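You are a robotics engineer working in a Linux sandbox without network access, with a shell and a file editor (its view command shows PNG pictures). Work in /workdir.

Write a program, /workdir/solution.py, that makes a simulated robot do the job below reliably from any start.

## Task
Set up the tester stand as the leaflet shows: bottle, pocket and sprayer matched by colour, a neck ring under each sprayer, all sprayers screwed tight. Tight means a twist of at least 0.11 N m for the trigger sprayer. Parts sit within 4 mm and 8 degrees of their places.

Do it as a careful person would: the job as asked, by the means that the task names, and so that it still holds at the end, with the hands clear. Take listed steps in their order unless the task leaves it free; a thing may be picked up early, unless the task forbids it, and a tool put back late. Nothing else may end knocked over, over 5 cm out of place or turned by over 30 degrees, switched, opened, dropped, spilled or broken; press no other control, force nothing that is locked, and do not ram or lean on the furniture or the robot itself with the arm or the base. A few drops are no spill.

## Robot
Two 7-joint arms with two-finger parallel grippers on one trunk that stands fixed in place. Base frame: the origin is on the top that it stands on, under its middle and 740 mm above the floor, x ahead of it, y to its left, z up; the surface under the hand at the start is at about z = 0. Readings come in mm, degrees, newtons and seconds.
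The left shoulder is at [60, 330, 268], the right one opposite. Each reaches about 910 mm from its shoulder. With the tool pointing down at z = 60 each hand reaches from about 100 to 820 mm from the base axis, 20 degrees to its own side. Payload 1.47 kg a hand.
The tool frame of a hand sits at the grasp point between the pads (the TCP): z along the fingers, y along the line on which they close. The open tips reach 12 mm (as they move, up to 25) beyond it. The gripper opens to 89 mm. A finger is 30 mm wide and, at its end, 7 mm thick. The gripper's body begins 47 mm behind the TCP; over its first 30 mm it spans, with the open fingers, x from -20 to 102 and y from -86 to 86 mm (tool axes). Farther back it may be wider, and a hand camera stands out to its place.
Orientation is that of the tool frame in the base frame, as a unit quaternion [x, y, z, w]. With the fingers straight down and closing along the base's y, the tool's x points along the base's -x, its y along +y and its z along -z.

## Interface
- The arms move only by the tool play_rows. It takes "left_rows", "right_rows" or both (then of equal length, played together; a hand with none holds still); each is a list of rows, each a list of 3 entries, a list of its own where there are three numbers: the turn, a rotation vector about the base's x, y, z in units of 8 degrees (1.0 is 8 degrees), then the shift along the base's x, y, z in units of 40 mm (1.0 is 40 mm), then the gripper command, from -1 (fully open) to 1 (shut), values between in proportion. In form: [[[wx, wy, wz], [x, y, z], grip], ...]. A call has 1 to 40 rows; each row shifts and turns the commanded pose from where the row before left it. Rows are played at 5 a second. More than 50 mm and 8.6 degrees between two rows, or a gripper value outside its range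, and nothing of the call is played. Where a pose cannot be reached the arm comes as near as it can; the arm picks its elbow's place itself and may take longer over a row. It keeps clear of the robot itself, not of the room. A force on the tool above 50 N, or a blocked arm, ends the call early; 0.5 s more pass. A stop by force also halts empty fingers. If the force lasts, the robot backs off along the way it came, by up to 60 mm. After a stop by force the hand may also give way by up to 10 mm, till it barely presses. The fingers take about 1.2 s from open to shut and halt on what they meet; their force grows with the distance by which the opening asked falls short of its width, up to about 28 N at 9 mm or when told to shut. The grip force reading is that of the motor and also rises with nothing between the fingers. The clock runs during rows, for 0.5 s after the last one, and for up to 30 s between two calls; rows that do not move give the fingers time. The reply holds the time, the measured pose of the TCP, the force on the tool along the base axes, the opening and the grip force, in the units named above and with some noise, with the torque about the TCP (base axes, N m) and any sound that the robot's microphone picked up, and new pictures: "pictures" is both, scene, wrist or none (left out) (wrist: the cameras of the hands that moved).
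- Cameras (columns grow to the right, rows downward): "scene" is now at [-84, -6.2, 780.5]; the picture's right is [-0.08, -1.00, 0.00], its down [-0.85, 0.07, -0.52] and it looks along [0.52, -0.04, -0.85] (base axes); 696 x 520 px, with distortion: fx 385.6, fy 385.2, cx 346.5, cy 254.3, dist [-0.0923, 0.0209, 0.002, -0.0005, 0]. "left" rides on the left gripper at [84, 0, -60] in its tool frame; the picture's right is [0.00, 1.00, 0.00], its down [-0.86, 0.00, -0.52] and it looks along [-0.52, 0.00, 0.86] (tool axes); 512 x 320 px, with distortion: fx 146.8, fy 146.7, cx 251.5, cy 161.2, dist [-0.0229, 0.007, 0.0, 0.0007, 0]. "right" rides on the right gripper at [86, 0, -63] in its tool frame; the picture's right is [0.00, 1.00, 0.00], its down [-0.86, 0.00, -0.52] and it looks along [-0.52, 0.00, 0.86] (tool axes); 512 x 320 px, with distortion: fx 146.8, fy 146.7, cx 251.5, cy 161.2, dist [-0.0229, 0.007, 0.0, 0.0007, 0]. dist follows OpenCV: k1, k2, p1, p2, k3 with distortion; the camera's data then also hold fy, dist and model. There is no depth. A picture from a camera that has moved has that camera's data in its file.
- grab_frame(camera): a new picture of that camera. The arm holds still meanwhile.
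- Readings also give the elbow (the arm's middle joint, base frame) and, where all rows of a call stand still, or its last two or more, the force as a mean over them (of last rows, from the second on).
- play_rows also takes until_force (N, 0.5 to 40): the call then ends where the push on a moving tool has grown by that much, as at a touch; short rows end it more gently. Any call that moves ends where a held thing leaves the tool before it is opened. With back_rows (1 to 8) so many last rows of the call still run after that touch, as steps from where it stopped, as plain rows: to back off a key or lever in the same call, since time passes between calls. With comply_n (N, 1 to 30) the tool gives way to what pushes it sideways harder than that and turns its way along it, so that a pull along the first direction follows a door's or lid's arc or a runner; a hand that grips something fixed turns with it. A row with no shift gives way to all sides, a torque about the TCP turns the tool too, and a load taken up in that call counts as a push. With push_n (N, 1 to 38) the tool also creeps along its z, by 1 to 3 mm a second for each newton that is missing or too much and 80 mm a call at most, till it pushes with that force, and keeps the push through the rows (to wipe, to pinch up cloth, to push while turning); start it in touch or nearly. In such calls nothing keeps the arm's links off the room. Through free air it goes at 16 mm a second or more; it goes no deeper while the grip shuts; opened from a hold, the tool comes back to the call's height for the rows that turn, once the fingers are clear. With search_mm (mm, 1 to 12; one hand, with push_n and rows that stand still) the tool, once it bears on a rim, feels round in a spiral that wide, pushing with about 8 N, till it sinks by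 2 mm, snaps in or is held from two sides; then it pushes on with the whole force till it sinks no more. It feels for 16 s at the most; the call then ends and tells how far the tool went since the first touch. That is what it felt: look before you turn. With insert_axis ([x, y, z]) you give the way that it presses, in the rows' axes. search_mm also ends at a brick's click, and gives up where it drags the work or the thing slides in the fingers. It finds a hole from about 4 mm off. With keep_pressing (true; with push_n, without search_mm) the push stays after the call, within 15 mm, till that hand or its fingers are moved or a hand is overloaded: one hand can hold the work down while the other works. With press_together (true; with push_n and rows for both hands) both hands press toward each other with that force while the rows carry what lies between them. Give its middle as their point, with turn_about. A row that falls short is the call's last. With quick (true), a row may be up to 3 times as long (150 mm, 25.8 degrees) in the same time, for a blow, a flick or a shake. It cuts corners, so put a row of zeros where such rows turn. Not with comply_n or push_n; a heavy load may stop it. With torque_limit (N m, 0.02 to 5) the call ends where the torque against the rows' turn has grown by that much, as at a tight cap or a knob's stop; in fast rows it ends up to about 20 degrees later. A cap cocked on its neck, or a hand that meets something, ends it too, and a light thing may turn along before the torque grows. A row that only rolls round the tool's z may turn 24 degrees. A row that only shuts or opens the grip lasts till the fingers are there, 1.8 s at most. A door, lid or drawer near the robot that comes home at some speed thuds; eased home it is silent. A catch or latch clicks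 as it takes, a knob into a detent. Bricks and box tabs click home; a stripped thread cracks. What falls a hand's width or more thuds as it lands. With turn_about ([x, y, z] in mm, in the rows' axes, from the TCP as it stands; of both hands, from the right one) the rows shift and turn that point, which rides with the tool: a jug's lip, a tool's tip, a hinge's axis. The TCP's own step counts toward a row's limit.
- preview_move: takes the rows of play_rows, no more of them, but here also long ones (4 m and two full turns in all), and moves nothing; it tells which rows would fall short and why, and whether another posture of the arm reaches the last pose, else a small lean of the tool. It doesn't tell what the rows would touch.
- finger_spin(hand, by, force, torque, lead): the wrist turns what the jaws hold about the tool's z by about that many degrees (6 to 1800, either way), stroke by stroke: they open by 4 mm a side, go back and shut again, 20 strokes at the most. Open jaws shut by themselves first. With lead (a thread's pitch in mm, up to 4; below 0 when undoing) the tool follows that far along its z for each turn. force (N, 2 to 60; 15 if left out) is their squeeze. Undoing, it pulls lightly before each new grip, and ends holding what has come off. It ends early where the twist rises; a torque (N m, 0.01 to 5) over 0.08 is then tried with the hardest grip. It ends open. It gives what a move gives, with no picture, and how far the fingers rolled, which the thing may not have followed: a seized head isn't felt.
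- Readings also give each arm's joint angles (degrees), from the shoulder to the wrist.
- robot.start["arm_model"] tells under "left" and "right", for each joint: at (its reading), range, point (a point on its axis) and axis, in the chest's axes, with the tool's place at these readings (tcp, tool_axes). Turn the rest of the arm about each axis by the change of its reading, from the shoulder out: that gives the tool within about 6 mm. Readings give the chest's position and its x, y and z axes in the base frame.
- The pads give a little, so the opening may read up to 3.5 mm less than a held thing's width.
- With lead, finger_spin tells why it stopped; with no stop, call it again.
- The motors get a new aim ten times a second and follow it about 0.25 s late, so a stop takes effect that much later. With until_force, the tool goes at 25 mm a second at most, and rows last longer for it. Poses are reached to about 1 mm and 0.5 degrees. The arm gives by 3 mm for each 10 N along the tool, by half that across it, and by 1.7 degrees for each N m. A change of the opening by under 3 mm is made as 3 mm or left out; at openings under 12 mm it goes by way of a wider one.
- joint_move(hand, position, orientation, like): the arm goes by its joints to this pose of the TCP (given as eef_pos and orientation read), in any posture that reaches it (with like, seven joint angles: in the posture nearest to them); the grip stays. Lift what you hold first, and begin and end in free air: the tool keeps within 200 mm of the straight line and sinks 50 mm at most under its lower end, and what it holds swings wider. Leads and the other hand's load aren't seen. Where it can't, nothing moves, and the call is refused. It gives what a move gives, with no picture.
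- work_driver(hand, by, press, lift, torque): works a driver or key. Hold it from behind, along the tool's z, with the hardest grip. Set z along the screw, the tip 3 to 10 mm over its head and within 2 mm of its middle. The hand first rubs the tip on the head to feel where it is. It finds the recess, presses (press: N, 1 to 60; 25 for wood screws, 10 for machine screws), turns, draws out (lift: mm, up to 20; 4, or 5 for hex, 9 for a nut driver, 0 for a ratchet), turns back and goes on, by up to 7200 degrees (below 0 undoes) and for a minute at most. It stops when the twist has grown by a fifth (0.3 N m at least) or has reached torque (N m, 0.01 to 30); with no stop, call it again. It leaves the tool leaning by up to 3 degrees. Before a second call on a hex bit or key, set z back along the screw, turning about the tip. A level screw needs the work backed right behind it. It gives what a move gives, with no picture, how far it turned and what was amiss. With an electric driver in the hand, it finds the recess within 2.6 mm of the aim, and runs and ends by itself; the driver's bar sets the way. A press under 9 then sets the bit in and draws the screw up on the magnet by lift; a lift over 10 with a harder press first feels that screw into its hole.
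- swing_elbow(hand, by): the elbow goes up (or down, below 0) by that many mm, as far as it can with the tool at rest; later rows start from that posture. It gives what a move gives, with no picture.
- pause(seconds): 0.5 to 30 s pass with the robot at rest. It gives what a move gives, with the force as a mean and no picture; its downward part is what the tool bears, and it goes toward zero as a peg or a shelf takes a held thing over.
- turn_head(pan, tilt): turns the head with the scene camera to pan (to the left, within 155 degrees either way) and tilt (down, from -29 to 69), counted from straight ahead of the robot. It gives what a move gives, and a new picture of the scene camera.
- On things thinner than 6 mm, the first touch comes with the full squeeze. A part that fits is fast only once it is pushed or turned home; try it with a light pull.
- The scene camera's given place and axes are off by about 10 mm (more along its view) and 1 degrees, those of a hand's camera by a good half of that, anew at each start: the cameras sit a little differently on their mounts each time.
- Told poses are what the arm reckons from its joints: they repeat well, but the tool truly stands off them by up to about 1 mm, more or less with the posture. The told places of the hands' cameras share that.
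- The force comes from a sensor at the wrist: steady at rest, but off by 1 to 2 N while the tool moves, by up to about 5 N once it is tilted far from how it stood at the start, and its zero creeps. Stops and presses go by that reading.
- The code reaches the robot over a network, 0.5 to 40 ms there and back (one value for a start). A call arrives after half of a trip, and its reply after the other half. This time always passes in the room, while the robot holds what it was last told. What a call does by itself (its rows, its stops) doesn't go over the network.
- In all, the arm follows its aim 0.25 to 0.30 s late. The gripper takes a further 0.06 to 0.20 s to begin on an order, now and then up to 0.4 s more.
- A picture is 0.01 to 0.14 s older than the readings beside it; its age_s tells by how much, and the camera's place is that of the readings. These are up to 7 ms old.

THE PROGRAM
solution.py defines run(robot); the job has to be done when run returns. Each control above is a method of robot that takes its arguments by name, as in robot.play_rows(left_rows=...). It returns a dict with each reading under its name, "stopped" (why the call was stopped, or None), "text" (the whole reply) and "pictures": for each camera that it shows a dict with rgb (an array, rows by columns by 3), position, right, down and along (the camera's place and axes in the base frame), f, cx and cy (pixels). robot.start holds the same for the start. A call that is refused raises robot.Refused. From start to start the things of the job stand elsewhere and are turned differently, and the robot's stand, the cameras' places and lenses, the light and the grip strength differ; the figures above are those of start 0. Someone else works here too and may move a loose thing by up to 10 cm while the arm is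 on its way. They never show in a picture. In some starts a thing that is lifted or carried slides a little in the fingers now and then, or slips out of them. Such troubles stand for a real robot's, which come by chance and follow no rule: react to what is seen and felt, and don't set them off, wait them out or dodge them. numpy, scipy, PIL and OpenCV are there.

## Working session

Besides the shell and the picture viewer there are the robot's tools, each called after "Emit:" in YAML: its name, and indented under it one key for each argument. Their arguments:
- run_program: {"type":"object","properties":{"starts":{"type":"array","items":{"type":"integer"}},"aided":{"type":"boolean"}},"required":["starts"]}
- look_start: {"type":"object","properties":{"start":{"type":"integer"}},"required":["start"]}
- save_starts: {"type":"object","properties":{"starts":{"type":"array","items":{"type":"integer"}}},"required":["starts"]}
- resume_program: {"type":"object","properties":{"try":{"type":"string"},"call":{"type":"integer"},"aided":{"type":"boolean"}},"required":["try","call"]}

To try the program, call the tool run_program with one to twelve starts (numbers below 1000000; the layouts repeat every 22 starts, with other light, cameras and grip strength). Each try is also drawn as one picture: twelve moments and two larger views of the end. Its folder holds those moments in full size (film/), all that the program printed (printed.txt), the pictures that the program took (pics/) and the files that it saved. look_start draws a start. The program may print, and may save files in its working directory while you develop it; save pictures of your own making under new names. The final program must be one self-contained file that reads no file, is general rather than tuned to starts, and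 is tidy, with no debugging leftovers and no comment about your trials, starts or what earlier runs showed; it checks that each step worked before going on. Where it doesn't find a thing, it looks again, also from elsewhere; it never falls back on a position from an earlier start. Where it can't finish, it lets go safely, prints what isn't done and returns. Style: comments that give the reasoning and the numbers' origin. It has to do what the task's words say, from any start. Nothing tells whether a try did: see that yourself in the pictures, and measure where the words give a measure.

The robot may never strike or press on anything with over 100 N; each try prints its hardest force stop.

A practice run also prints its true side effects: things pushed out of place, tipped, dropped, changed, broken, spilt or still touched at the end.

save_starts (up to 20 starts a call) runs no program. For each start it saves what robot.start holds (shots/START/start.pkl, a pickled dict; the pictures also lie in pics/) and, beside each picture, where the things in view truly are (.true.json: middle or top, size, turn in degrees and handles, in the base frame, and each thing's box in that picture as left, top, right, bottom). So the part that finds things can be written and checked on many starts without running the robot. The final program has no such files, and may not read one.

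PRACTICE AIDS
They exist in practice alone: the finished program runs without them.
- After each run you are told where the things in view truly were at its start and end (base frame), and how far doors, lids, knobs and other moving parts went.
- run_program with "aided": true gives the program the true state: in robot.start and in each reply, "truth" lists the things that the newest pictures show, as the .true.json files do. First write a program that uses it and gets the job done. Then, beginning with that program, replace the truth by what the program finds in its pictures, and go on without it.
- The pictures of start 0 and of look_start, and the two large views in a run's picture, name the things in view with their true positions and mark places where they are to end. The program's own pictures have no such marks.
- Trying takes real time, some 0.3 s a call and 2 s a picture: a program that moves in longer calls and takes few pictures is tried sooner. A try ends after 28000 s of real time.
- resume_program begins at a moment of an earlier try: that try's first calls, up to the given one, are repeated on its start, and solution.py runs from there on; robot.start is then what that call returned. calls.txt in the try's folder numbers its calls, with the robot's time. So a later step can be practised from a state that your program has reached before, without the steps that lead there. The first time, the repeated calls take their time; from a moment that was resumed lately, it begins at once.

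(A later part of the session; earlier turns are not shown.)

```bash
cd /workdir; sed -n 664,862p solution.py
```

```text
        return moved(pose, (0, 0, -247)) - self.foot - 268 * Z

    def drawn_in(self, pose):
        """The pose shifted level toward the shoulder, as far as is needed to reach it with ease."""
        x, y, z = self.to_wrist(pose)
        excess = math.hypot(x, y) - math.sqrt(max(700 ** 2 - z ** 2, 0))
        return shift(*unit((-x, -y, 0)) * max(excess, 0)) @ pose

    def guess(self, pose, middle=(10, 0, 100, 0, 70)):
        """Joints to solve from: the first and the last point the arm and the hand, middle gives the five between."""
        x, y, _ = self.to_wrist(pose)
        joints = np.array([math.degrees(math.atan2(y, x)) * self.axes[0, 2], *middle, 0])
        joints[6] = heading(inverse(self.tool(joints)) @ pose) * -self.side
        return joints

    def posture(self, pose, like=None):
        """The joints that reach pose with the elbow straight up, or with elbow and wrist as in like. Or None."""
        if np.linalg.norm(self.to_wrist(pose)) > 730:       # beyond the straight arm
            return None
        start = self.guess(pose) if like is None else like
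        return self.solve(start, pose, free=np.array([1, 1, 0, 1, 1, 1, 1]), rounds=25)

    def odd_postures(self, pose):
        """Other joints that reach a pose near the arm's foot.

        An elbow that leans bridges the gap in the last joint's turn. A wrist that is turned over has its
        offset of 101 mm inward, so the elbow need not fold so far.
        """
        if np.linalg.norm(self.to_wrist(pose)) > 400:
            return []
        middles = ([(15, aside, 150, 0, 70) for aside in (25, -25, 50, -50)]
                   + [(0, 0, 150, roll, -30) for roll in (140, -140)])
        postures = (self.posture(pose, self.guess(pose, middle)) for middle in middles)
        return [joints for joints in postures if joints is not None]

    def track(self, joints, poses):
        """The postures that follow poses from joints on, or None. A straight elbow is to fold the usual way."""
        postures = [np.r_[joints[:3], max(joints[3], 30), joints[4:]]]
        for pose in poses:
            postures.append(self.solve(postures[-1], pose, min(self.slack(joints) - 1, 0)))
            if postures[-1] is None:
                return None
        return postures

    def parts(self, joints, tool, opening, swell=0):
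        """The arm, thicker by swell all round, and its hand as things."""
        return [Thing('hand', hand_shape(round(opening)), tool),
                *(Thing('arm', ball_shape(radius + swell), shift(*middle))
                  for middle, radius in zip(self.balls(joints), self.radii))]


# ---------------------------------------------------------------- planning and making moves

WALL = 740.0        # nothing of the robot goes farther ahead: the wall stands behind the table
OVERHEAD = 185.0    # on longer ways all stays above a standing bottle, wherever one may have been put
CLOSE = 7.0         # a way that leads nearer than this to something is gone by touch: twice what a thing may be off
SWING_STEP = np.array([3, 3, 3, 3, 6, 6, 12])     # degrees of each joint that move the hand some 25 mm
# Detours: the shoulder leans back and the elbow folds, which draws the hand in. The tool keeps its tilt,
# or else is tipped outward, away from the arm's own column.
BENDS = [np.array([0, -back, 0, fold, 0, back - fold - tipped, 0])
         for tipped in (0, 30) for back, fold in ((8, 0), (15, 10), (25, 28), (30, 5), (38, 45))]
# A planned move: a shift upward by rows, postures for joint_move, the last pose and the joints there.
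Way = collections.namedtuple('Way', 'rise swings goal joints')


def leg(start, goal, stride=34.0):
    """One tool pose a row, straight from start (left out) to goal, easing in and out."""
    way, swing = (goal - start)[:3, 3], rotvec(inverse(start) @ goal)
    # A row may turn 8.6 degrees and go 50 mm.
    count = math.ceil(max(np.linalg.norm(way) / stride, np.linalg.norm(swing) / 7.5)) + 2
    speed = np.minimum(np.minimum(np.arange(count) + 1, count - np.arange(count)), 3)
    return [shift(*way * part) @ start @ turn(swing, part) for part in np.cumsum(speed) / speed.sum()]


def raised(pose, height):
    return shift(z=height) @ pose


class Space:
    """The room that one arm has among things that stand still. A load's pose is in the tool frame."""

    def __init__(self, arm, things):
        self.arm, self.tree = arm, cKDTree(np.vstack([thing.points() for thing in things]))

    def gap(self, points, radii=0.0, enough=30.0):
        return np.min(self.tree.query(points, distance_upper_bound=enough + np.max(radii))[0] - radii)

    def fits(self, pose, opening, margin, load=None, table=True):
        """Whether the hand and its load keep margin from all things, and stay off the table and the wall."""
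        points = moved(pose, carried_points(opening, load, 4.0 if margin < 8 else 10.0))
        inside = points[:, 2].min() > 1 and points[:, 0].max() < WALL
        return (inside or not table) and self.gap(points, enough=margin) >= margin

    def crowding(self, points, poses, margin):
        """A measure of how many of points come within margin of things, and how far, as they go through poses."""
        points = np.vstack([moved(pose, points) for pose in poses])
        return np.sum(np.maximum(margin - self.tree.query(points, distance_upper_bound=margin)[0], 0) ** 2)

    def gaps(self, start, goal, opening, load):
        """Poses on a straight way, each with the room that the hand and its load have there."""
        points = carried_points(opening, load, 4.0)
        return ((pose, self.gap(moved(pose, points), enough=CLOSE)) for pose in leg(start, goal, 6))

    def roomiest(self, options, opening, load):
        """Of options (start, goal, outcome), the outcome of the first roomy way, else of the least tight one.

        The first 10 mm do not count, as the hand has work to do close by things.
        """
        best, most = None, 2.0
        for start, goal, outcome in options:
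            room = CLOSE
            for pose, gap in self.gaps(start, goal, opening, load):
                room = min(room, gap) if apart(start, pose) > 10 else room
                if room <= most:
                    break
            else:
                best, most = outcome, room
            if most == CLOSE:
                break
        return best

    def admits(self, postures, opening, margin, load=None):
        """Whether the whole arm is clear of all things and of itself in these postures."""
        arm, column, lower = self.arm, slice(len(COLUMN)), slice(-len(LOWER_ARM), None)
        above_wrist = arm.carrier < 5
        for posture in postures[::-1]:
            balls, radii, pose = arm.balls(posture), arm.radii, arm.tool(posture)
            hand = moved(pose, carried_points(opening, load, 10.0))
            if (np.min(cdist(balls[lower], balls[column]) - radii[lower, None] - radii[column]) < 0
                    or np.min(cdist(hand, balls[column]) - radii[column]) < 3
                    or np.min(cdist(hand, balls[above_wrist][column.stop:]) - radii[above_wrist][column.stop:]) < 20
                    or np.min(balls[lower, 2] - radii[lower]) < 10 or np.max(balls[:, 0] + radii) > WALL + 40
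                    or self.gap(balls[column.stop:], radii[column.stop:]) < 10
                    or not self.fits(pose, opening, margin, load)):
                return False
        return True

    def follow(self, joints, poses, opening, margin, load=None):
        """The joints after rows through poses, or None where the arm falls short or comes too near."""
        postures = self.arm.track(joints, poses)
        return postures[-1] if postures and self.admits(postures[1:], opening, margin, load) else None

    def route(self, joints, goal, opening, load=None, like=None):
        """A way to goal: straight if it is near, else rows up, a swing of the joints and rows down. Or None.

        It ends with the elbow straight up, or with elbow and wrist as in like.
        """
        arm, start = self.arm, self.arm.tool(joints)
        same_posture = like is None or np.abs(like - joints).max() < 45
        if apart(start, goal) < 130 and angle_between(start, goal) < 40 and same_posture:
            after = self.follow(joints, leg(start, goal), opening, 3, load)
            if after is not None and self.roomiest([(start, goal, True)], opening, load):
                return Way(np.eye(4), [], goal, after)
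        if arm.posture(goal, like) is None or not self.fits(goal, opening, 3, load):
            return None

        def above(pose, height):
            """Free poses at that height: straight over pose, back along the fingers, and aslant to four sides."""
            lift, along = height - pose[2, 3], pose[:3, 2] * (1, 1, 0) / min(pose[2, 2], -0.7)
            slants = (0 * X, along, 0.4 * X, -0.4 * X, 0.4 * Y, -0.4 * Y)
            highs = [arm.drawn_in(shift(*lift * (Z + slant)) @ pose) for slant in slants] if lift > 0 else [pose]
            return (high for high in highs if self.fits(high, opening, 15, load))

        def ways_up(height):
            for first in above(start, height):
                high = self.follow(joints, leg(start, first), opening, 1, load)
                if high is not None:
                    yield start, first, (first @ inverse(start), high)

        def ways_down(height):
            for last in above(goal, height):
                over = arm.posture(last, like)
                after = None if over is None else self.follow(over, leg(last, goal), opening, 3, load)
                if after is not None:
                    yield goal, last, (over, after)

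        way_up = functools.cache(lambda height: self.roomiest(ways_up(height), opening, load))
        way_down = functools.cache(lambda height: self.roomiest(ways_down(height), opening, load))
        # Both ends are raised alike if they can be; each has to be so high that all of it is overhead.
        least = [OVERHEAD - (carried_points(opening, load, 10.0) @ pose[2, :3]).min() for pose in (start, goal)]
        ends = []
        for height in max(least) + np.array([0, 30, 60, 90, 125, 170]):
            down = way_down(height) or way_down(least[1])
            up = down and (way_up(height) or way_up(least[0]))
            if up and not (ends and up is ends[-1][0] and down is ends[-1][1]):
                ends.append((up, down))
                if swings := self.swing([up[1], down[0]], opening, load):
                    return Way(up[0], swings, goal, down[1])
        for bend, ((rise, high), (over, after)) in itertools.product(BENDS, ends[::2]):
            if swings := self.swing([high, high + bend, over + bend, over], opening, load):
                return Way(rise, swings, goal, after)
        return None

    def swing(self, corners, opening, load):
        """Postures for joint_move that lead through corners, or None."""
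        swings = []
        for one, two in itertools.pairwise(corners):
            between = np.linspace(one, two, 2 + int(np.abs((two - one) / SWING_STEP).max()))
            if self.arm.slack(two) < 0 or not self.admits(between, opening, 15, load):
```

```bash
cd /workdir/dev; sed -n 26,391p s7_bench.py; cat s0_debug.py; cat build.py
```

```text
    (2, (3, 6, 9, 13)), (4, (4, -4, 9, -9, 15, -15, 24, -24)), (0, (4, -4, 8, -8, 15, -15))) for amount in amounts]
# High views for the left hand, mirrored for the right: the spot from the stand's middle, azimuth and pitch.
SURVEY = (((0, 330), -90, 80), ((-40, 200), 180, 80), ((-20, 330), 90, 75), ((0, 0), 90, 70), ((0, 0), -90, 70))
ALL_OVER = [np.array([330.0, y, 0]) for y in (0, -300, 300, -560, 600)]     # views of these spots cover the table
GUARD = 20      # the robot's own guard keeps its arms about this much farther apart than their balls need


def other(hand):
    return HANDS[1 - HANDS.index(hand)]


def rests_of(thing):
    return USUAL_RESTS[thing.kind] + ODD_RESTS.get(thing.kind, [])


def play_of(thing):
    """What stands square on the table can only shift and turn on it; what lies may also rock a little."""
    square = abs(wrap(lean(thing.pose), 90 if thing.kind == 'post' else 360)) < 0.1
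    return STANDING if square else LYING


def rivals(thing, pose):
    """The poses that may have been mistaken for pose."""
    if thing.kind == 'post':        # lying, it is as grey and as wide as its own shadow
        return [shift(*np.cross(pose[:3, 2], Z) * way) @ pose for way in (8, -8, 16, -16)]
    if thing.kind == 'sign' and lean(pose) < 1:     # edge on, it hardly shows that it has tipped onto a corner
        return [pose @ shift(y=12.3 * side) @ turn(X, -25.4 * side) @ shift(y=-12.3 * side) for side in (1, -1)]
    return []


def in_sight(thing, views):
    """The largest share of the thing that lies in one of the pictures and is not behind the robot."""
    return max(view.unblocked(thing.points()).mean() for view in views)


def around(point, reach):
    """The part of the table within reach of point."""
    middle = np.clip(point[:2], *np.transpose(TABLE))
    return tuple((max(low, value - reach), min(high, value + reach)) for value, (low, high) in zip(middle, TABLE))


class Bench:
    """The things as last seen, the looking that finds them and the moves that keep clear of them."""

    def __init__(self, robot):
        self.robot = robot
        self.stand, self.rack = Thing('stand', stand_shape()), Thing('rack', rack_shape())
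        self.leaflet = Thing('leaflet', leaflet_shape())
        self.bottles = {colour: Thing('bottle', bottle_shape(colour), colour=colour) for colour in COLOURS}
        self.sprayers = {colour: Thing('sprayer', sprayer_shape(colour), colour=colour) for colour in COLOURS}
        self.rings = [Thing('ring', ring_shape()) for _ in COLOURS]
        self.post, self.sign = Thing('post', post_shape()), Thing('sign', sign_shape())
        # In the order of the search: what is found is masked, so the large and the coloured come first.
        self.things = [self.stand, self.leaflet, *reversed(self.bottles.values()), self.rack, *self.rings,
                       self.post, *reversed(self.sprayers.values()), self.sign]
        self.fixed = {self.stand, self.rack, self.leaflet}      # with what has been put in its place
        self.grips = {}         # for each hand that holds something: the thing and its pose in the tool frame
        self.last_seen = {}     # the pose of each thing when it went missing
        self.given_up = set()   # the things that were sought in vain
        self.bound_for = {}     # the pose to which each thing was being carried
        self.random = np.random.default_rng(0)
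        DEBUG.bench = self  #DEV

    def known(self, *without):
        """The things that have a pose, the held ones brought up to date."""
        for hand, (thing, grip) in self.grips.items():
            thing.pose = self.robot.pose(hand) @ grip
        return [thing for thing in self.things if thing.pose is not None and thing not in without]

    def forget(self, thing):
        self.last_seen[thing], thing.pose = thing.pose, None
        self.fixed.discard(thing)
        self.given_up.discard(thing)

    def hands_for(self, point):
        """Both hands, the nearer one first."""
        return sorted(HANDS, key=lambda hand: np.linalg.norm(self.robot.arms[hand].foot - point))

    def rack_holes(self):
        """The poses in which a sprayer can hang in the rack."""
        return [] if self.rack.pose is None else [self.rack.pose @ shift(0, y, RACK_TOP) @ half
                                                  for y in RACK_HOLES for half in HALF_TURNS]

    # ------------------------------------------------------------ moving

    def load(self, hand):
        return self.grips[hand][0].put(self.grips[hand][1]) if hand in self.grips else None

    def parked_parts(self, hand):
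        arm = self.robot.arms[hand]
        return [MAST, *arm.parts(arm.parked, arm.tool(arm.parked), WIDE, GUARD)]

    def space(self, hand, *without, arm_parts=None):
        """The room for a hand. The other arm counts as parked unless it holds something."""
        if arm_parts is None:
            arm_parts = self.robot.parts(other(hand)) if other(hand) in self.grips else self.parked_parts(other(hand))
        return Space(self.robot.arms[hand], self.known(*without, *self.grips.get(hand, ())[:1]) + arm_parts)

    def route(self, hand, goal, space, like=None):
        return space.route(self.robot.joints(hand), goal, self.robot.opening(hand), self.load(hand), like)

    def back_off(self, hand):
        """Moves the hand some 70 mm, by touch, in the direction in which it has most room."""
        robot, space = self.robot, self.space(hand, arm_parts=self.robot.parts(other(hand)))
        start, opening, load, options = robot.pose(hand), robot.opening(hand), self.load(hand), []
        # Some of the directions are drawn by lot, so that a way that was refused is not planned again.
        for direction in [Z, -start[:3, 2], *unit(self.random.normal(size=(12, 3)) + Z)]:
            poses = leg(start, shift(*70 * direction) @ start, 12)
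            postures = space.arm.track(robot.joints(hand), poses)
            if postures and direction[2] > -0.1:
                # Grazing something on the way weighs most, then a tight spot at its end.
                points = carried_points(opening, load, 4.0)
                cost = 100 * space.crowding(points, poses, 5) + space.crowding(points, poses[-1:], 40)
                cost += 1e3 * (not space.admits(postures[-1:], opening, 3, load)) + self.random.random()
                options.append((cost, poses[-1]))
        if options:
            DEBUG.log('  back off', hand, (min(options, key=lambda option: option[0])[1] - start)[:3, 3], min(option[0] for option in options))  #DEV
            robot.touch(hand, min(options, key=lambda option: option[0])[1], 8)

    def glide(self, hand, goal, space, exact=False):
        """Goes straight, and by touch where that leads close by something."""
        robot = self.robot
        gaps = space.gaps(robot.pose(hand), goal, robot.opening(hand), self.load(hand))
        if tight := [pose for pose, gap in gaps if gap < CLOSE]:
            DEBUG.log('  by touch', hand, robot.pose(hand)[:3, 3], tight[0][:3, 3], tight[-1][:3, 3], goal[:3, 3])  #DEV
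            if apart(robot.pose(hand), tight[0]) > 20:
                robot.go(hand, tight[0])
            if robot.touch(hand, tight[-1], 8):
                raise Trouble(f'the {hand} hand was stopped on its way')
        robot.go(hand, goal, exact)

    def move(self, hand, goal, space, like=None):
        """Goes to goal. Where there is no way, or the robot balks, it backs off and plans anew."""
        robot = self.robot
        for _ in range(4):
            with contextlib.suppress(Balked):
                if way := self.route(hand, goal, space, like):
                    if way.rise[2, 3] > 1:
                        self.glide(hand, way.rise @ robot.pose(hand), space)
                    for posture in way.swings:
                        robot.swing(hand, posture)
                    if apart(robot.pose(hand), goal) > 3 or not way.swings:
                        self.glide(hand, goal, space)
                    return
            DEBUG.log('  balked' if way else '  no way', hand, goal[:3, 3])  #DEV
            self.back_off(hand)
        raise Trouble(f'the {hand} hand has no free way to where it is needed')

    def park(self, hand):
        aside = self.robot.arms[hand].tool(self.robot.arms[hand].parked)
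        if apart(self.robot.pose(hand), aside) > 20:
            self.move(hand, aside, self.space(hand, arm_parts=self.robot.parts(other(hand))))

    def travel(self, hand, goal, like=None):
        """The robot does not keep its two hands apart, so an idle one is parked first."""
        if other(hand) not in self.grips:
            self.park(other(hand))
        self.move(hand, goal, self.space(hand), like)

    def view_from(self, hand, spot, distance, azimuth, pitch, floor=OVERHEAD):
        """A list of one picture from about there, with all of the hand above floor; empty if it cannot get there."""
        space, inward = self.space(hand), unit((self.robot.arms[hand].foot - spot) * (1, 1, 0))
        for nearer, swung in ((0, 0), (0, 25), (0, -25), (70, 0), (-70, 0), (140, 0), (140, 30), (140, -30)):
            pose = viewpoint(spot + nearer * inward, distance, azimuth + swung, pitch)
            pose = raised(pose, max(floor - moved(pose, carried_points(WIDE, None, 10.0))[:, 2].min(), 0))
            if space.fits(pose, WIDE, 3) and self.route(hand, pose, space):
                with contextlib.suppress(Trouble):
                    self.travel(hand, pose)
                    if self.robot.asked[hand] < WIDE:       # the fingers get out of the picture
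                        self.robot.open_to(hand, WIDE)
                    return [self.robot.view(hand)]
        return []

    # ------------------------------------------------------------ finding

    def settle(self, thing, pose, views, reaches=(5, 4, 3, 2, 1.5)):
        """The thing fitted from pose on to the six views that show most of it, and how well it matches."""
        guess, others = thing.put(pose), self.known(thing)
        views = sorted(views, key=lambda view: -len(view.outline(guess, others)[0]))[:6]
        fit(views, [guess], others, play_of(guess), reaches)
        # Two things cannot be in one place, and a corner that peeps from behind the robot proves nothing.
        shared = np.mean(Space(None, others + [MAST]).tree.query(guess.points(), distance_upper_bound=2)[0] < 2)
        possible = shared < 0.15 or pose is self.bound_for.get(thing)
        return guess.pose, match(views, guess, others)[0] * possible * (in_sight(guess, views) > 0.4)

    def choose(self, thing, guesses, views, *reaches):
        """Gives the thing the best of these poses, if the views bear it out."""
        results = [self.settle(thing, guess, views, *reaches) for guess in guesses]
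        best = max(results, key=lambda result: result[1])[0]
        # A bottle is round enough for the fit to stick at a wrong yaw.
        turned = [best @ turn(Z, yaw) for yaw in (45, 90, 135) if thing.kind == 'bottle']
        results += [self.settle(thing, guess, views, *reaches) for guess in rivals(thing, best) + turned]
        pose, quality = max(results, key=lambda result: result[1])
        DEBUG.log('find', thing.name, thing.put(pose).middle(), f'lean {lean(pose):.0f}', np.array([q for _, q in results]), DEBUG.off(self.robot, thing.put(pose)))  #DEV
        # Some of the rack may be under the white sprayer, which is not yet known.
        thing.pose = pose if quality > (GONE if thing is self.rack else THERE) else None

    def find_full_rack(self, views, area):
        """Sprayers that hang in the rack hide much of it. But the coloured ones are plain, and tell where it is."""
        coloured = [self.sprayers[colour] for colour in COLOURS[1:]]
        for sprayer in coloured:
            if sprayer.pose is None:
                guesses = scan(views, sprayer, [(Z, 360)], self.known(), area, 4, RACK_TOP - TUBE)
                self.choose(sprayer, [raised(guess, RACK_TOP - guess[2, 3]) for guess in guesses], views)
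        if hanging := [sprayer.pose for sprayer in coloured if sprayer.pose is not None and lean(sprayer.pose) < 1]:
            self.choose(self.rack, [pose @ shift(0, -y, -RACK_TOP) for pose in hanging for y in RACK_HOLES], views)

    def find(self, views, area=TABLE, fallen=False):
        """Searches the views for the things that are missing."""
        for thing in self.things:
            if thing is self.rack and thing.pose is None:
                self.find_full_rack(views, area)
            if thing is self.sprayers[COLOURS[-1]] and self.rack.pose is not None:
                for sprayer in reversed(self.sprayers.values()):
                    if sprayer.pose is None:
                        self.choose(sprayer, self.rack_holes(), views)
            if thing.pose is None:
                # The scan tells the leaflet's yaw poorly, so more of its guesses are tried.
                guesses = scan(views, thing, rests_of(thing) if fallen else USUAL_RESTS[thing.kind], self.known(), area,
                               24 if thing is self.leaflet else 10 if fallen else 5)
                guesses += [poses[thing] for poses in (self.last_seen, self.bound_for) if thing in poses]
                self.choose(thing, guesses, views)

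    def find_all(self, views):
        """A poor match may be another thing or lie behind one, so it is sought again once the rest is known."""
        self.find(views)
        for thing in self.known(*self.fixed):
            if self.settle(thing, thing.pose, views)[1] < SURE:
                self.forget(thing)
        self.find(views)

    def calibrate(self, views, reaches):
        """The stand has sharp edges and a known size, so views of it from several sides tell the cameras' errors."""
        cameras = list({view.camera: None for view in views})
        fit(views, [self.stand], self.known(self.stand), STANDING, reaches, cameras=cameras)

    def find_stand(self, first_guess):
        """Looks from both hands at first_guess and, if need be, all over the table; gives the pictures."""
        for spot in [first_guess, *ALL_OVER[:3]]:
            views = [view for hand, side in zip(HANDS, (1, -1)) for (x, y), azimuth, pitch in SURVEY
                     for view in self.view_from(hand, spot + (x, y * side, 0), 430, azimuth * side, pitch, 320)]
            for guess in scan(views, self.stand, USUAL_RESTS['stand'], [], TABLE, 3) if views else ():
                self.stand.pose = guess
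                self.calibrate(views, (10, 8, 6, 4, 3, 2, 1.5))
                if match(views, self.stand, [])[0] > THERE:
                    return views
                self.stand.pose = None
                for view in views:
                    view.camera.error = np.eye(4)
        raise Trouble('the stand was not found')

    def survey(self):
        """Looks the table over from above, corrects the cameras and finds the things."""
        robot = self.robot
        for hand in HANDS:      # over the leaflet, 265 mm tall, which has not been found yet
            robot.asked[hand] = WIDE
            robot.go(hand, raised(robot.pose(hand), max(380 - robot.pose(hand)[2, 3], 0)))
        for hand in HANDS:
            self.park(hand)
        scene = robot.view('scene')
        rough = scan([scene], self.stand, USUAL_RESTS['stand'], [], TABLE, 1)[0]
        views = self.find_stand(rough[:3, 3])
        if offset(self.stand, rough, self.stand.pose) < 60:
            # The head camera saw the stand at rough; it is turned and shifted so as to see it where it is.
            scene.camera.error = inverse(scene.told) @ self.stand.pose @ inverse(rough) @ scene.told
            fit([scene], [self.stand], [], FIXED, (8, 6, 4, 3, 2, 1.5), cameras=[scene.camera])
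        self.find_all(views + [scene])
        # Only near views tell a camera's shift from its tilt.
        for hand in reversed(HANDS):
            for azimuth, pitch in ((180, 60), (0, 75)):
                views += self.view_from(hand, self.stand.pose[:3, 3], 230, azimuth, pitch,
                                        90 if len(self.known()) == len(self.things) else OVERHEAD)
        self.calibrate(views, (4, 3, 2, 1.5))
        fit([scene], [self.stand], [], FIXED, cameras=[scene.camera])
        for thing in self.known(self.stand):
            thing.pose = self.settle(thing, thing.pose, views + [scene])[0]
        DEBUG.log('stand', self.stand.pose[:3, 3], heading(self.stand.pose), *[np.r_[c.error[:3, 3], rotvec(c.error) * 10] for c in robot.cameras.values()])  #DEV
        self.seek_all()

    def seek(self, thing):
        """Looks for a thing from three sides if it is missing: where it last was, at the rack, then all over."""
        spots = [thing.put(self.last_seen[thing]).middle()] if thing in self.last_seen else []
        spots += [self.rack.middle()] if self.rack.pose is not None and thing.kind == 'sprayer' else []
        for spot in spots + ALL_OVER:
            if thing.pose is not None:
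                return
            DEBUG.tag = 'seek'  #DEV
            spot = np.r_[np.clip(spot[0], 150, 560), spot[1], 20]
            hand = self.hands_for(spot)[0]
            floor = 320 if self.leaflet.pose is None else OVERHEAD
            swung = self.random.uniform(-45, 45) * (thing in self.given_up)     # a second search is from other sides
            views = [view for azimuth in (70, 180, -70)
                     for view in self.view_from(hand, spot, 320, azimuth + swung, 60, floor)]
            if views:
                self.refresh(views)     # its fall may have moved others
                self.find(views, around(spot, 350), fallen=True)
            if views and thing.pose is None and thing in self.last_seen:
                guesses = scan(views, thing, ANY_REST, self.known(), around(spot, 170), 30, 200)
                self.choose(thing, guesses, views, (10, 8, 6, 5, 4, 3, 2, 1.5))
        if thing.pose is None:
            self.given_up.add(thing)
            raise Trouble(f'the {thing.name} was not found')

    def seek_all(self):
        """Looks once for each thing that is missing, as what is not known might be knocked over."""
        for thing in self.things:
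            if thing not in self.given_up:
                with contextlib.suppress(Trouble):
                    self.seek(thing)

    def refresh(self, views, target=None):
        """Checks the loose things in new pictures and corrects target; tells whether all were where they had been."""
        lost = []
        for thing in self.known(*self.fixed, *(held for held, _ in self.grips.values())):
            others = self.known(thing)
            if thing is target or (in_sight(thing, views) > 0.8 and match(views, thing, others)[1] > 80):
                # From one side, a bottle's outline says little about its yaw.
                play = (5, 5, 0.7, 1.5, 1.5, 0.4 if thing.kind == 'bottle' else 5)
                guesses = [thing.put(pose) for pose in [thing.pose, *rivals(thing, thing.pose)]]
                for guess in guesses:
                    fit(views, [guess], others, np.minimum(play_of(guess), play), (5, 4, 3, 2, 1.5))
                seen = max(guesses, key=lambda guess: match(views, guess, others)[0])
                quality = match(views, seen, others)[0]
                DEBUG.log('  see', thing.name, seen.middle() - thing.middle(), quality, DEBUG.off(self.robot, seen)) if thing is target or quality < 0.4 else 0  #DEV
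                if quality < (THERE if thing is target else GONE):
                    lost.append(thing)
                elif thing is target:
                    thing.pose = seen.pose
        for thing in lost:
            self.forget(thing)
        return not lost

    def inspect(self, hand, from_side):
        """Measures the held thing with its hand's camera and, if asked, from the side. Gives the pictures.

        A swing between the pads hardly shows in the hand's own camera, which lies in the plane of the swing,
        so the other hand then looks along the line on which the pads close.
        """
        (thing, grip), tool, watcher, views = self.grips[hand], self.robot.pose(hand), other(hand), []
        if from_side:
            spot = thing.put(tool @ grip).middle()
            x, y, _ = tool[:3, 1] * np.sign(tool[:3, 1] @ (spot - self.robot.arms[watcher].foot))
            # The finished sprayers' heads are 240 mm up.
            views = self.view_from(watcher, spot, 230, math.degrees(math.atan2(y, x)), 25, 265)
            self.park(watcher)
        views.append(self.robot.view(hand))
        self.measure(hand, views, SIDE_ON if len(views) == 2 else IN_HAND)
        return views

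    def measure(self, hand, views, play):
        """Finds how the held thing sits in the fingers, where it may have slid or swung."""
        thing, grip = self.grips[hand]
        tool, others, results = self.robot.pose(hand), self.known(thing), []
        for slide in SLIDES:
            seen = thing.put(tool @ twist(slide) @ grip)
            fit(views, [seen], others, play, (3, 2, 1.5, 1.5), frame=tool @ shift(z=10))
            # Its weight draws it out along the fingers; any other slide has to be much plainer to be believed.
            doubt = 0.02 if slide[2] else 0.14 * any(slide)
            results.append((match(views, seen, others)[0] - doubt, seen.pose))
            if results[-1][0] > SURE:
                break
        quality, pose = max(results, key=lambda result: result[0])
        DEBUG.log('  held', thing.name, (inverse(tool) @ pose)[:3, 3] - grip[:3, 3], rotvec(inverse(tool) @ pose @ inverse(grip)), quality, len(results), DEBUG.off(self.robot, thing), DEBUG.off(self.robot, thing.put(pose)))  #DEV
        if quality < (GONE + THERE) / 2 or not self.robot.holds(hand):
            raise Trouble(f'the {thing.name} is not to be seen in the {hand} hand')
        self.grips[hand], thing.pose = (thing, inverse(tool) @ pose), pose
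import pickle as _pickle, time as _time, sys  #DEV
class DEBUG:  #DEV
    truth = []; n = 0; tag = ''; save = True; t0 = _time.time()  #DEV
    @classmethod  #DEV
    def snap(c, cam, pic, last, robot):  #DEV
        if c.save: _pickle.dump(dict(pic=pic, state=c.state(robot), truth=c.truth, last={k: v for k, v in last.items() if k not in ('pictures', 'text')}), open(f'snap{c.n:03d}_{cam}_{c.tag}.pkl', 'wb'))  #DEV
        c.n += 1  #DEV
    @classmethod  #DEV
    def state(c, robot):  #DEV
        b = c.bench; b.known()  #DEV
        return dict(poses=[t.pose for t in b.things], cams={k: v.error for k, v in robot.cameras.items()}, grips={h: (b.things.index(t), g) for h, (t, g) in b.grips.items()}, fixed=[b.things.index(t) for t in b.fixed], asked=dict(robot.asked), grasp=c.hands.grasp and tuple(c.hands.grasp), screwed={b.things.index(t): a for t, a in c.job.screwed.items()}, start={k: robot.controls.start[k] for k in ('arm_model', 'chest position')})  #DEV
    @classmethod  #DEV
    def log(c, *a):  #DEV
        import numpy  #DEV
        print(f'[{c.n:3d} {_time.time() - c.t0:4.0f}s]', *(numpy.array2string(x, precision=2 if abs(x).max() < 3 else 1, suppress_small=True) if isinstance(x, numpy.ndarray) else f'{x:.2f}' if isinstance(x, float) else x for x in a), file=open('log.txt', 'a'))  #DEV
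        c.left -= a[0] == 'placed'  #DEV
        if c.left == 0: c.left = -1; raise DEBUG.Enough()  #DEV
    left = -1; survey_only = False; seen = []  #DEV
    class Enough(Exception): pass  #DEV
    @classmethod  #DEV
    def off(c, robot, thing):  #DEV
        import numpy  #DEV
        t = [numpy.array(t['centre']) for t in c.truth if thing.kind in t['name']]  #DEV
        return '' if not t else 'off ' + numpy.array2string(min((thing.middle() - p for p in t), key=numpy.linalg.norm), precision=1, suppress_small=True)  #DEV
    saved = None  #DEV
    @classmethod  #DEV
    def wrap(c, controls):  #DEV
        if c.saved is None: return controls  #DEV
        import base64  #DEV
        c.saved = _pickle.loads(base64.b64decode(c.saved))  #DEV
        class Proxy:  #DEV
            start = {**controls.start, **c.saved['start']}  #DEV
            def __getattr__(self, name): return getattr(controls, name)  #DEV
        return Proxy()  #DEV
    @classmethod  #DEV
    def restore(c, job):  #DEV
        s, b = c.saved, job.bench  #DEV
        if s is None: return  #DEV
        import numpy  #DEV
        A = lambda p: None if p is None else numpy.array(p)  #DEV
        c.n = s['n']; b.survey = lambda: None  #DEV
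        for t, p in zip(b.things, s['poses']): t.pose = A(p)  #DEV
        for k, e in s['cams'].items(): job.robot.cameras[k].error = A(e)  #DEV
        b.grips = {h: (b.things[i], A(g)) for h, (i, g) in s['grips'].items()}; b.fixed = {b.things[i] for i in s['fixed']}  #DEV
        job.robot.asked = s['asked']; job.screwed = {b.things[i]: a for i, a in s.get('screwed', {}).items()}; job.hands.grasp = s['grasp'] and Grasp(A(s['grasp'][0]), *s['grasp'][1:])  #DEV
# usage: build.py [final | resume RUN N] -> ../solution.py   (N: log number, i.e. snap N-1)
import sys,re,os,glob,pickle,base64,numpy as np
os.chdir(os.path.dirname(os.path.abspath(__file__)))
a=sys.argv[1:]; final=a[:1]==['final']; out=[]
for m in sorted(f for f in os.listdir('.') if re.match(r's\d\w?_.*\.py',f)):
    L=[l for l in open(m).read().split('\n') if not (l.endswith('#DEV') and (final or re.match(r'from s\d',l)))]
    t='\n'.join(L).strip('\n')
    if t: out.append(t)
text='\n\n\n'.join(out)+'\n'
if a[:1]==['resume']:
    run,n=a[1],int(a[2]); d=pickle.load(open(glob.glob(f'../runs/{run}/snap{n-1:03d}*')[0],'rb')); s=d['state']; s['n']=n
    if 'start' not in s:
        st=pickle.load(open(f"../shots/{int(run.split('start')[1])%22}/start.pkl",'rb')); s['start']={k:st[k] for k in('arm_model','chest position')}
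        s['asked']={h:d['last'][h+'_grip_width']-12*(h in s['grips']) for h in('left','right')}; s['rest']=np.eye(4); s['grasp']=(np.eye(4),d['last']['right_grip_width'],0,True)
    def plain(x): return x.tolist() if isinstance(x,(np.ndarray,np.generic)) else {k:plain(v) for k,v in x.items()} if isinstance(x,dict) else [plain(v) for v in x] if isinstance(x,(list,tuple)) else x
    text+=f"\nDEBUG.saved = {base64.b64encode(pickle.dumps(plain(s)))!r}\n"
    text+=''.join(x+'\n' for x in a[3:])
    calls=[l.split() for l in open(f'../runs/{run}/calls.txt')]
    print('resume at call',[c[0] for c in calls if c[-1]=='grab_frame' and abs(float(c[1])-d['last']['time'])<0.11])
open('../solution.py','w').write(text); print(text.count('\n'),'lines')
```

```bash
cd /workdir/dev; cat mc3.py | head -120; echo ------; cat offl.py | head -80; ls ../shots | tr '\n' ' '; nproc
```

```text
# things that lie against the rack or the stand
from mc import *
DEBUG.save=False; DEBUG.log=lambda *a:None
def case3(kind,seed):
    g=np.random.default_rng(seed); st=(0,3,4,5,7,8,9,10,11,12,13)[seed%11]; r,b=first(st)
    x=stage(b,{'bottle':g.integers(4),'ring':4+g.integers(4),'sprayer':8+g.integers(4),'post':12,'sign':13}[kind])
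    sp=Space(None,b.known(x)+[MAST]+[Thing('f',Shape(('robot',rod(128,0,200))),shift(*a.foot)) for a in r.arms.values()]); fx=Space(None,[b.stand,b.rack])
    while True:
        c=(b.stand,b.rack)[g.integers(2) if kind in('sprayer','ring') else 0].pose[:3,3]; p=c+g.uniform(-200,200,3)*(1,1,0)
        R=rests_of(x); up=X if kind=='post' else R[g.integers(len(R))][0]
        q=turn(Z,g.uniform(0,360))@resting(x.shape,up); q=shift(*(p-x.put(q).middle()*(1,1,0)))@q; P=x.put(q).points()
        l=moved(inverse(b.stand.pose),P)
        if sp.gap(P)>1.5 and fx.gap(P)<6 and not np.any((np.abs(l[:,0])<97)&(np.abs(l[:,1])<115)&(l[:,2]<8)) and np.abs(p-b.stand.pose[:3,3])[:2].max()>100: break
    x.pose=q; return r,b,Hands(b),x,st
if __name__=='__main__':
    kind=sys.argv[1]; bad=0; T=time.time()
    for seed in range(int(sys.argv[2]),int(sys.argv[3])):
        r,b,H,x,st=case3(kind,seed); t0=time.time()
        if not any(any(H.with_a_way(h,x,H.picks(h,x))) for h in b.hands_for(x.middle())):
            N=H.in_the_way(x); bad+=not N
            print(kind,seed,'from stand',(x.middle()-b.stand.pose[:3,3])[:2],'from rack',(x.middle()-b.rack.pose[:3,3])[:2],'axis',x.pose[:3,2],'picks',[len(H.picks(h,x)) for h in HANDS],'freed' if N else 'STUCK','%.0fs'%(time.time()-t0),flush=True)
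    print(kind,'stuck',bad,'time %.0f'%(time.time()-T))
------
# views from the pictures of a final-build run
from dv import *
import json
def views_of(run,nums=None):
    cams={k:Camera() for k in ('left','right','scene')}; V=[]
    for f in sorted(glob.glob(f'/workdir/runs/{run}/pics/*.png')):
        n,cam=f.split('/')[-1][:-4].split('_'); n=int(n)
        if nums is not None and n not in nums: continue
        p=json.load(open(f[:-4]+'.json')); p['rgb']=cv2.imread(f)[...,::-1].copy(); parts=[MAST]
        if cam!='scene':
            told=shift(*p['position']); told[:3,:3]=np.array([p['right'],p['down'],p['along']]).T
            c=shift(*LENS); c[:3,:3]=np.array([[0,1,0],[-.856,0,-.517],[-.517,0,.856]]).T
            parts.append(Thing('hand',hand_shape(38),told@inverse(c)))
        v=View(p,cams[cam],parts); v.n=n; v.cam=cam; v.tool=parts[-1].pose; V.append(v)
    return V
0 1 10 11 12 13 14 15 16 17 18 19 2 20 21 3 4 5 6 7 8 9 2
```

```bash
cd /workdir; for d in runs/051_start*; do echo "== $d"; awk '{t=$2; if ($4=="pause" && t-p>1.8) print "  ", $0, "dt", t-p, "| prev:", pl; p=t; pl=$0}' $d/calls.txt | head -4; done; grep -H -B3 "dropped" runs/0[2-4]*/log.txt | grep -E "dropped|TROUBLE" | cut -c1-230 | tail -70
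```

```text
== runs/051_start122
   162 302.5 s pause dt 2.5 | prev: 161 300.0 s play_rows
   839 1554.6 s pause dt 2.6 | prev: 838 1552.0 s grab_frame
== runs/051_start123
   791 1400.3 s pause dt 2.6 | prev: 790 1397.7 s play_rows
   918 1635.6 s pause dt 2.6 | prev: 917 1633.0 s grab_frame
== runs/051_start124
   927 1653.4 s pause dt 2.6 | prev: 926 1650.8 s grab_frame
== runs/051_start125
   122 239.6 s pause dt 2.5 | prev: 121 237.1 s joint_move
   131 258.5 s pause dt 7.2 | prev: 130 251.3 s grab_frame
   132 261.9 s pause dt 3.4 | prev: 131 258.5 s pause
   153 300.4 s pause dt 3.2 | prev: 152 297.2 s grab_frame
== runs/051_start126
   888 1681.0 s pause dt 2.6 | prev: 887 1678.4 s grab_frame
== runs/051_start127
   898 1668.0 s pause dt 2.5 | prev: 897 1665.5 s grab_frame
== runs/051_start128
   912 1637.0 s pause dt 2.6 | prev: 911 1634.4 s grab_frame
== runs/051_start129
   844 1592.7 s pause dt 2.6 | prev: 843 1590.1 s grab_frame
== runs/051_start130
   876 1634.6 s pause dt 2.7 | prev: 875 1631.9 s grab_frame
== runs/051_start131
   871 1665.3 s pause dt 2.6 | prev: 870 1662.7 s grab_frame
runs/021_start3/log.txt-[ 16  253s] TROUBLE the white bottle in its pocket - the left arm was stopped: stopped (left hand): the held thing left the tool; the commanded pose is now the measured one t 158.90
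runs/021_start3/log.txt:[ 17  256s]   dropped [346.8 195.5 373.3] [([302.0, 161.0, 80.0], 0), ([415.0, 324.0, 80.0], 0), ([443.0, 159.0, 80.0], 0), ([187.0, 235.0, 32.0], 90)]
runs/021_start5/log.txt-[ 22  325s] TROUBLE the green bottle in its pocket - the left hand was stopped in row 6 (left hand): the held thing left the tool; the commanded pose is now the measured one t 230.30
runs/021_start5/log.txt:[ 23  329s]   dropped [461.1 401.  301.9] [([366.0, 196.0, 80.0], 0), ([467.0, 394.0, 80.0], 0), ([342.0, 108.0, 88.0], 0), ([342.0, -7.0, 88.0], 0)]
runs/021_start5/log.txt-[ 27  365s] TROUBLE the green bottle in its pocket - the left arm was stopped: stopped (left hand): the held thing left the tool; the commanded pose is now the measured one t 268.90
runs/021_start5/log.txt:[ 28  369s]   dropped [507.3 259.  344.3] [([366.0, 196.0, 80.0], 0), ([540.0, 416.0, 32.0], 90), ([342.0, 108.0, 88.0], 0), ([342.0, -7.0, 88.0], 0)]
runs/021_start5/log.txt-[ 62 1442s] TROUBLE the blue sprayer tight on its bottle - the blue sprayer did not come free t 1228.80
runs/021_start5/log.txt:[ 63 1446s]   dropped [ 382.9 -283.2   47. ] [([404.0, -298.0, 18.0], 94), ([450.0, -8.0, 158.0], 0), ([334.0, 107.0, 128.0], 0), ([334.0, -7.0, 128.0], 0)]
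runs/024_start7/log.txt-[ 56 1263s] TROUBLE the green sprayer tight on its bottle - the green sprayer did not come free t 1089.80
runs/024_start7/log.txt:[ 57 1266s]   dropped [ 515.8 -158.3   75.1] [([422.0, -380.0, 96.0], 0), ([454.0, -179.0, 19.0], 91), ([334.0, 8.0, 128.0], 0), ([334.0, -108.0, 128.0], 0)]
runs/026_start3/log.txt-[ 46  366s] TROUBLE the red sprayer tight on its bottle - the red sprayer did not come free t 900.90
runs/026_start3/log.txt:[ 47  369s]   dropped [229.1  87.5  90.5] [([422.0, -380.0, 96.0], 0), ([423.0, -442.0, 96.0], 0), ([189.0, 76.0, 18.0], 94), ([334.0, -108.0, 128.0], 0)]
runs/027_start11/log.txt-[ 38  673s] TROUBLE a ring on the white bottle - the right hand was stopped (right hand): the held thing left the tool; the commanded pose is now the measured one t 427.50
runs/027_start11/log.txt:[ 39  678s]   dropped [ 175.5 -447.1  251.3] [([357.0, -43.0, 173.0], 0), ([358.0, -159.0, 173.0], 0), ([241.0, -43.0, 143.0], 0), ([41.0, -414.0, 18.0], 100)]
runs/027_start9/log.txt-[ 61 2011s] TROUBLE the post in its socket - the right hand was stopped (right hand): the held thing left the tool; the commanded pose is now the measured one t 1377.80
runs/027_start9/log.txt:[ 62 2014s]   dropped [237.2 -39.2 266.3] [([242.0, -37.0, 8.0], 90)]
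runs/030_start20/log.txt-[ 22  274s] TROUBLE the green bottle in its pocket - the left hand was stopped (left hand): the held thing left the tool; the commanded pose is now the measured one t 227.10
runs/030_start20/log.txt:[ 23  278s]   dropped [423.3 478.  346.6] [([403.0, 251.0, 80.0], 0), ([280.0, 609.0, 32.0], 90), ([342.0, 108.0, 88.0], 0), ([342.0, -8.0, 88.0], 0)]
runs/034_start18/log.txt-[ 27  370s] TROUBLE the blue bottle in its pocket - the left hand was stopped (left hand): the held thing left the tool; the commanded pose is now the measured one t 299.20
runs/034_start18/log.txt:[ 28  373s]   dropped [440.6  49.5 346.6] [([282.0, 226.0, 22.0], 90), ([458.0, -107.0, 118.0], 0), ([342.0, 8.0, 88.0], 0), ([342.0, -109.0, 88.0], 0)]
runs/036_start25/log.txt-[ 69 2070s] TROUBLE the post in its socket - the post did not come free t 1601.20
runs/036_start25/log.txt:[ 70 2074s]   dropped [ 228.5 -100.1   86.3] [([229.0, -108.0, 8.0], 90)]
runs/042_start66/log.txt-[ 50  935s] TROUBLE the green sprayer tight on its bottle - the green sprayer did not come free t 890.40
runs/042_start66/log.txt:[ 51  938s]   dropped [ 372.8 -203.8  111.3] [([531.0, -331.0, 18.0], 94), ([411.0, -198.0, 17.0], 90), ([334.0, 8.0, 128.0], 0), ([334.0, -108.0, 128.0], 0)]
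runs/047_start66/log.txt-[ 24  480s] TROUBLE the green bottle in its pocket - the left hand was stopped in row 9 (left hand): the held thing left the tool; the commanded pose is now the measured one t 267.40
runs/047_start66/log.txt:[ 25  484s]   dropped [380.7 349.9 337.4] [([360.0, 149.0, 80.0], 0), ([348.0, 228.0, 22.0], 90), ([341.0, 7.0, 88.0], 0), ([342.0, -108.0, 88.0], 0)]
runs/049_start92/log.txt-[ 22  498s] TROUBLE the green bottle in its pocket - the left hand was stopped in row 5 (left hand): the held thing left the tool; the commanded pose is now the measured one t 236.80
runs/049_start92/log.txt:[ 23  502s]   dropped [365.7 616.1 264.7] [([312.0, 524.0, 80.0], 0), ([366.0, 616.0, 80.0], 0), ([342.0, 307.0, 88.0], 0), ([342.0, 193.0, 88.0], 0)]
runs/049_start92/log.txt-[ 42  745s] TROUBLE a ring on the white bottle - the right hand was stopped in row 8 (right hand): the held thing left the tool; the commanded pose is now the measured one t 473.40
runs/049_start92/log.txt:[ 43  748s]   dropped [ 266.  -308.9  204.7] []
```

```bash
cd /workdir/dev; cat mc.py; cat dv.py
```

```text
# how often can a thing that lies somewhere on the table be got at?
from dv import *
import sys
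def first(st):
    run=sorted(d.split('/')[-1] for d in glob.glob(f'/workdir/runs/0*_start{st}') if glob.glob(d+'/snap000*') and glob.glob(d+'/snap*_pick*') and int(d.split('/')[-1][:3])>=17)[-1]
    n=int(sorted(glob.glob(f'/workdir/runs/{run}/snap*_pick*'))[0].split('snap')[1][:3])+1
    r,b,v=state(run,n)
    for h in HANDS: setjoints(r,h,r.arms[h].parked,WIDE)
    return r,b
def stage(b,k):
    S=b.stand.pose
    def put(x,p): x.pose=p; b.fixed.add(x)
    for i,c in enumerate(COLOURS):
        if k>i: put(b.bottles[c],S@shift(*SEATS[c]))
        if k>4+i: put(b.rings[i],S@shift(*SEATS[c])@shift(z=126))
        if k>8+i: put(b.sprayers[c],S@shift(*SEATS[c])@shift(z=147))
    if k>12: put(b.post,S@shift(z=133))
    return (list(b.bottles.values())+b.rings+list(b.sprayers.values())+[b.post,b.sign])[k]
def case(kind,seed,starts=(0,3,4,5,7,8,9,10,11,12,13)):
    g=np.random.default_rng(seed); st=starts[seed%len(starts)]; r,b=first(st)
    k={'bottle':g.integers(4),'ring':4+g.integers(4),'sprayer':8+g.integers(4),'post':12,'sign':13}[kind]
    x=stage(b,k); home=x.middle(); sp=Space(None,b.known(x)+[MAST]+[Thing('f',Shape(('robot',rod(128,0,200))),shift(*a.foot)) for a in r.arms.values()])
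    while True:
        f=g.uniform(); p=home*f+b.stand.pose[:3,3]*(1-f)+g.normal(size=3)*(110 if kind=='ring' else 60); p[2]=0
        R=rests_of(x); up=R[g.integers(len(R))][0]
        if kind=='post': up=X
        q=turn(Z,g.uniform(0,360))@resting(x.shape,up); q=shift(*(p-x.put(q).middle()*(1,1,0)))@q
        if sp.gap(x.put(q).points())>3 and -40<p[0]<640 and abs(p[1])<800 and np.abs(p-b.stand.pose[:3,3])[:2].max()>90: break
    x.pose=q
    return r,b,Hands(b),x,st
if __name__=='__main__':
    kind=sys.argv[1]; bad=0; T=time.time()
    for seed in range(int(sys.argv[2]),int(sys.argv[3])):
        r,b,H,x,st=case(kind,seed)
        ok=any(any(H.with_a_way(h,x,H.picks(h,x))) for h in b.hands_for(x.middle()))
        if not ok:
            N=H.in_the_way(x); bad+=not N
            near=min([(cdist(t.points(),x.points()).min(),t.name) for t in b.known(x)+[MAST]]+[(np.linalg.norm((a.foot-x.middle())[:2])-84,'foot') for a in r.arms.values()])
            print(kind,seed,'st',st,x.middle(),'lean %.0f'%lean(x.pose),'near %.0f %s'%near,'picks',[len(H.picks(h,x)) for h in HANDS],'freed' if N else 'STUCK',flush=True)
    print(kind,'stuck',bad,'time %.0f'%(time.time()-T))
def explain(kind,seed,n=4):
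    r,b,H,x,st=case(kind,seed)
    for h in HANDS:
        for p in H.picks(h,x)[:n]:
            tool=x.pose@p.grasp.pose; itself=Space(r.arms[h],[x]); arm=r.arms[h]
            wo=H.way_out(h,x,p.grasp); way=b.space(h).route(r.joints(h),tool@BACK,p.opening)
            print(seed,h,'tilt %.0f'%(180-lean(tool)),p.opening,'itself',itself.fits(tool,p.opening,1.5),'out',wo and len(wo),'route',bool(way),way and b.space(h,x).follow(way.joints,leg(tool@BACK,tool),p.opening,3) is not None,arm.posture(tool),arm.posture(tool@BACK))
# dev helpers for the final modules
from s9_job import *
from s2_shapes import *
import pickle,glob,time,re
np.set_printoptions(precision=1,suppress=True,linewidth=160)
class Ctl:
    class Refused(Exception): pass
def load(run,pat='snap*'):
    st=int(re.search(r'start(\d+)',run).group(1))
    c=Ctl(); c.start=pickle.load(open(f'/workdir/shots/{st%22}/start.pkl','rb')); r=Robot(c); V=[]
    for f in sorted(glob.glob(f'/workdir/runs/{run}/{pat}')):
        d=pickle.load(open(f,'rb')); r.reading=d['last']; n=f.split('/')[-1][:-4].split('_')
        v=View(d['pic'],r.cameras[n[1]],r.parts(*HANDS)); v.cam=n[1]; v.tag=n[2]; v.n=int(n[0][4:]); v.l=d['last']; V.append(v)
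    return r,V
def truth(st):
    import json
    return json.load(open(f'/workdir/shots/{st%22}/pics/000_scene.true.json'))['things']
def tile(v,th,ot=(),size=400,pad=8,whole=False):
    ot=list(ot); o=[v.outline(t,ot+th[:i]+th[i+1:]) for i,t in enumerate(th)]
    uv=np.vstack([a[1] for a in o]); nr=np.vstack([a[2] for a in o]); ex=np.vstack([a[3] for a in o])
    off,w=v.find_edges(uv,nr,ex,1.5) if len(uv) else (np.zeros(0),np.zeros(0))
    box=uv if len(uv)>3 else np.clip(v.project(th[0].points()),0,v.size)
    c=(box.min(0)+box.max(0))/2; h=(box.max(0)-box.min(0)).max()/2+pad; H=size
    if whole: c=v.size/2; h=v.size[0]/2; H=int(size*320/512)
    k=size/2/h*(1 if v.size[0]>600 else -1); m=np.array([size,H])/2
    im=cv2.warpAffine(np.clip(v.image[:,:,::-1]*190,0,255).astype(np.uint8),np.array([[k,0,m[0]-k*c[0]],[0,k,m[1]-k*c[1]]]),(size,H),flags=cv2.INTER_CUBIC)
    for p,g in zip(m+k*(uv-c),(w>0.4)&(np.abs(off)<0.9)): cv2.circle(im,(int(p[0]*16),int(p[1]*16)),12 if abs(k)<3 else 18,(255,0,255) if g else (255,255,0),-1,cv2.LINE_AA,4)
    cv2.putText(im,f'{getattr(v,"n","")} {th[0].name}',(3,12),0,0.4,(0,0,255),1)
    return im
def sheet(out,ims,cols):
    ims=list(ims)
    while len(ims)%cols: ims.append(np.zeros_like(ims[0]))
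    cv2.imwrite(out,np.vstack([np.hstack(ims[i:i+cols]) for i in range(0,len(ims),cols)]))
def err(c): return np.r_[c.error[:3,3],rotvec(c.error)*10]
@functools.lru_cache(None)
def _glob(p): return glob.glob(p)
def state(run,n):
    """bench and view as they were at log number n"""
    f=glob.glob(f'/workdir/runs/{run}/snap{n-1:03d}*')[0]; d=pickle.load(open(f,'rb')); st=int(re.search(r'start(\d+)',run).group(1))
    c=Ctl(); c.start=pickle.load(open(f'/workdir/shots/{st%22}/start.pkl','rb')); r=Robot(c); r.reading=d['last']; b=Bench(r); s=d['state']
    th=b.things if int(run[:3])>38 else b.things[:2]+[b.rack]+b.things[2:6]+b.things[7:]
    for t,p in zip(th,s['poses']): t.pose=p
    for k,e in s['cams'].items(): r.cameras[k].error=e
    b.grips={h:(th[i],g) for h,(i,g) in s['grips'].items()}; b.fixed={th[i] for i in s['fixed']}
    r.asked=dict(s['asked'])
    cam=f.split('/')[-1].split('_')[1]; v=View(d['pic'],r.cameras[cam],r.parts(*HANDS)); v.n=n; v.cam=cam; DEBUG.truth=d['truth']
    return r,b,v
def setjoints(r,h,j,opening=None):
    p=r.arms[h].tool(j); r.reading=dict(r.reading); r.reading[h+'_joint angles']=list(j); r.reading[h+'_eef_pos']=list(p[:3,3]); r.reading[h+'_orientation']=Rotation.from_matrix(p[:3,:3]).as_quat().tolist()
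    if opening is not None: r.reading[h+'_grip_width']=opening
def why(sp,P,op,margin,load=None,tag=''):
    arm=sp.arm
    if P is None: print('  ',tag,'track fails'); return False
    for k,q in enumerate(P):
        if sp.admits([q],op,margin,load): continue
        balls,radii,pose=arm.balls(q),arm.radii,arm.tool(q); column,lower=slice(len(COLUMN)),slice(-len(LOWER_ARM),None)
        hand=moved(pose,carried_points(op,load,4.)); near=np.vstack([np.c_[hand,np.full(len(hand),3.)],np.c_[balls[lower],radii[lower]]])
        g=[sp.gap(balls[i:i+1],radii[i]) for i in range(column.stop,len(balls))]; d,i=sp.tree.query(hand)
        print('  ',tag,f'{k}/{len(P)}',q,'column %.0f arm %.0f (ball %d) hand %.1f at'%((cdist(near[:,:3],balls[column])-near[:,3:]-radii[column]).min(),min(g),np.argmin(g)+column.stop,d.min()),sp.tree.data[i[d.argmin()]],'zmin %.0f xmax %.0f'%(hand[:,2].min(),hand[:,0].max())); return False
    return True
def whyroute(sp,j,goal,op,load=None):
    arm=sp.arm; start=arm.tool(j); print('goal',goal[:3,3],arm.posture(goal),sp.fits(goal,op,3,load))
    hang=max(-(carried_points(op,load,10.)@p[2,:3]).min() for p in (start,goal))
    for height in OVERHEAD+hang+np.array([0,40,80,120,170]):
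        first,last=(p if p[2,3]>=height else arm.drawn_in(raised(p,height-p[2,3])) for p in (start,goal))
        over=arm.posture(last); print(' h %.0f'%height,over,sp.fits(first,op,15,load),sp.fits(last,op,15,load))
        if over is None: continue
        why(sp,arm.track(over,leg(last,goal)),op,3,load,'down'); T=arm.track(j,leg(start,first)); why(sp,T,op,1,load,'up')
        if T: why(sp,np.linspace(T[-1],over,2+int(np.abs((over-T[-1])/SWING_STEP).max())),op,15,load,'swing')
```

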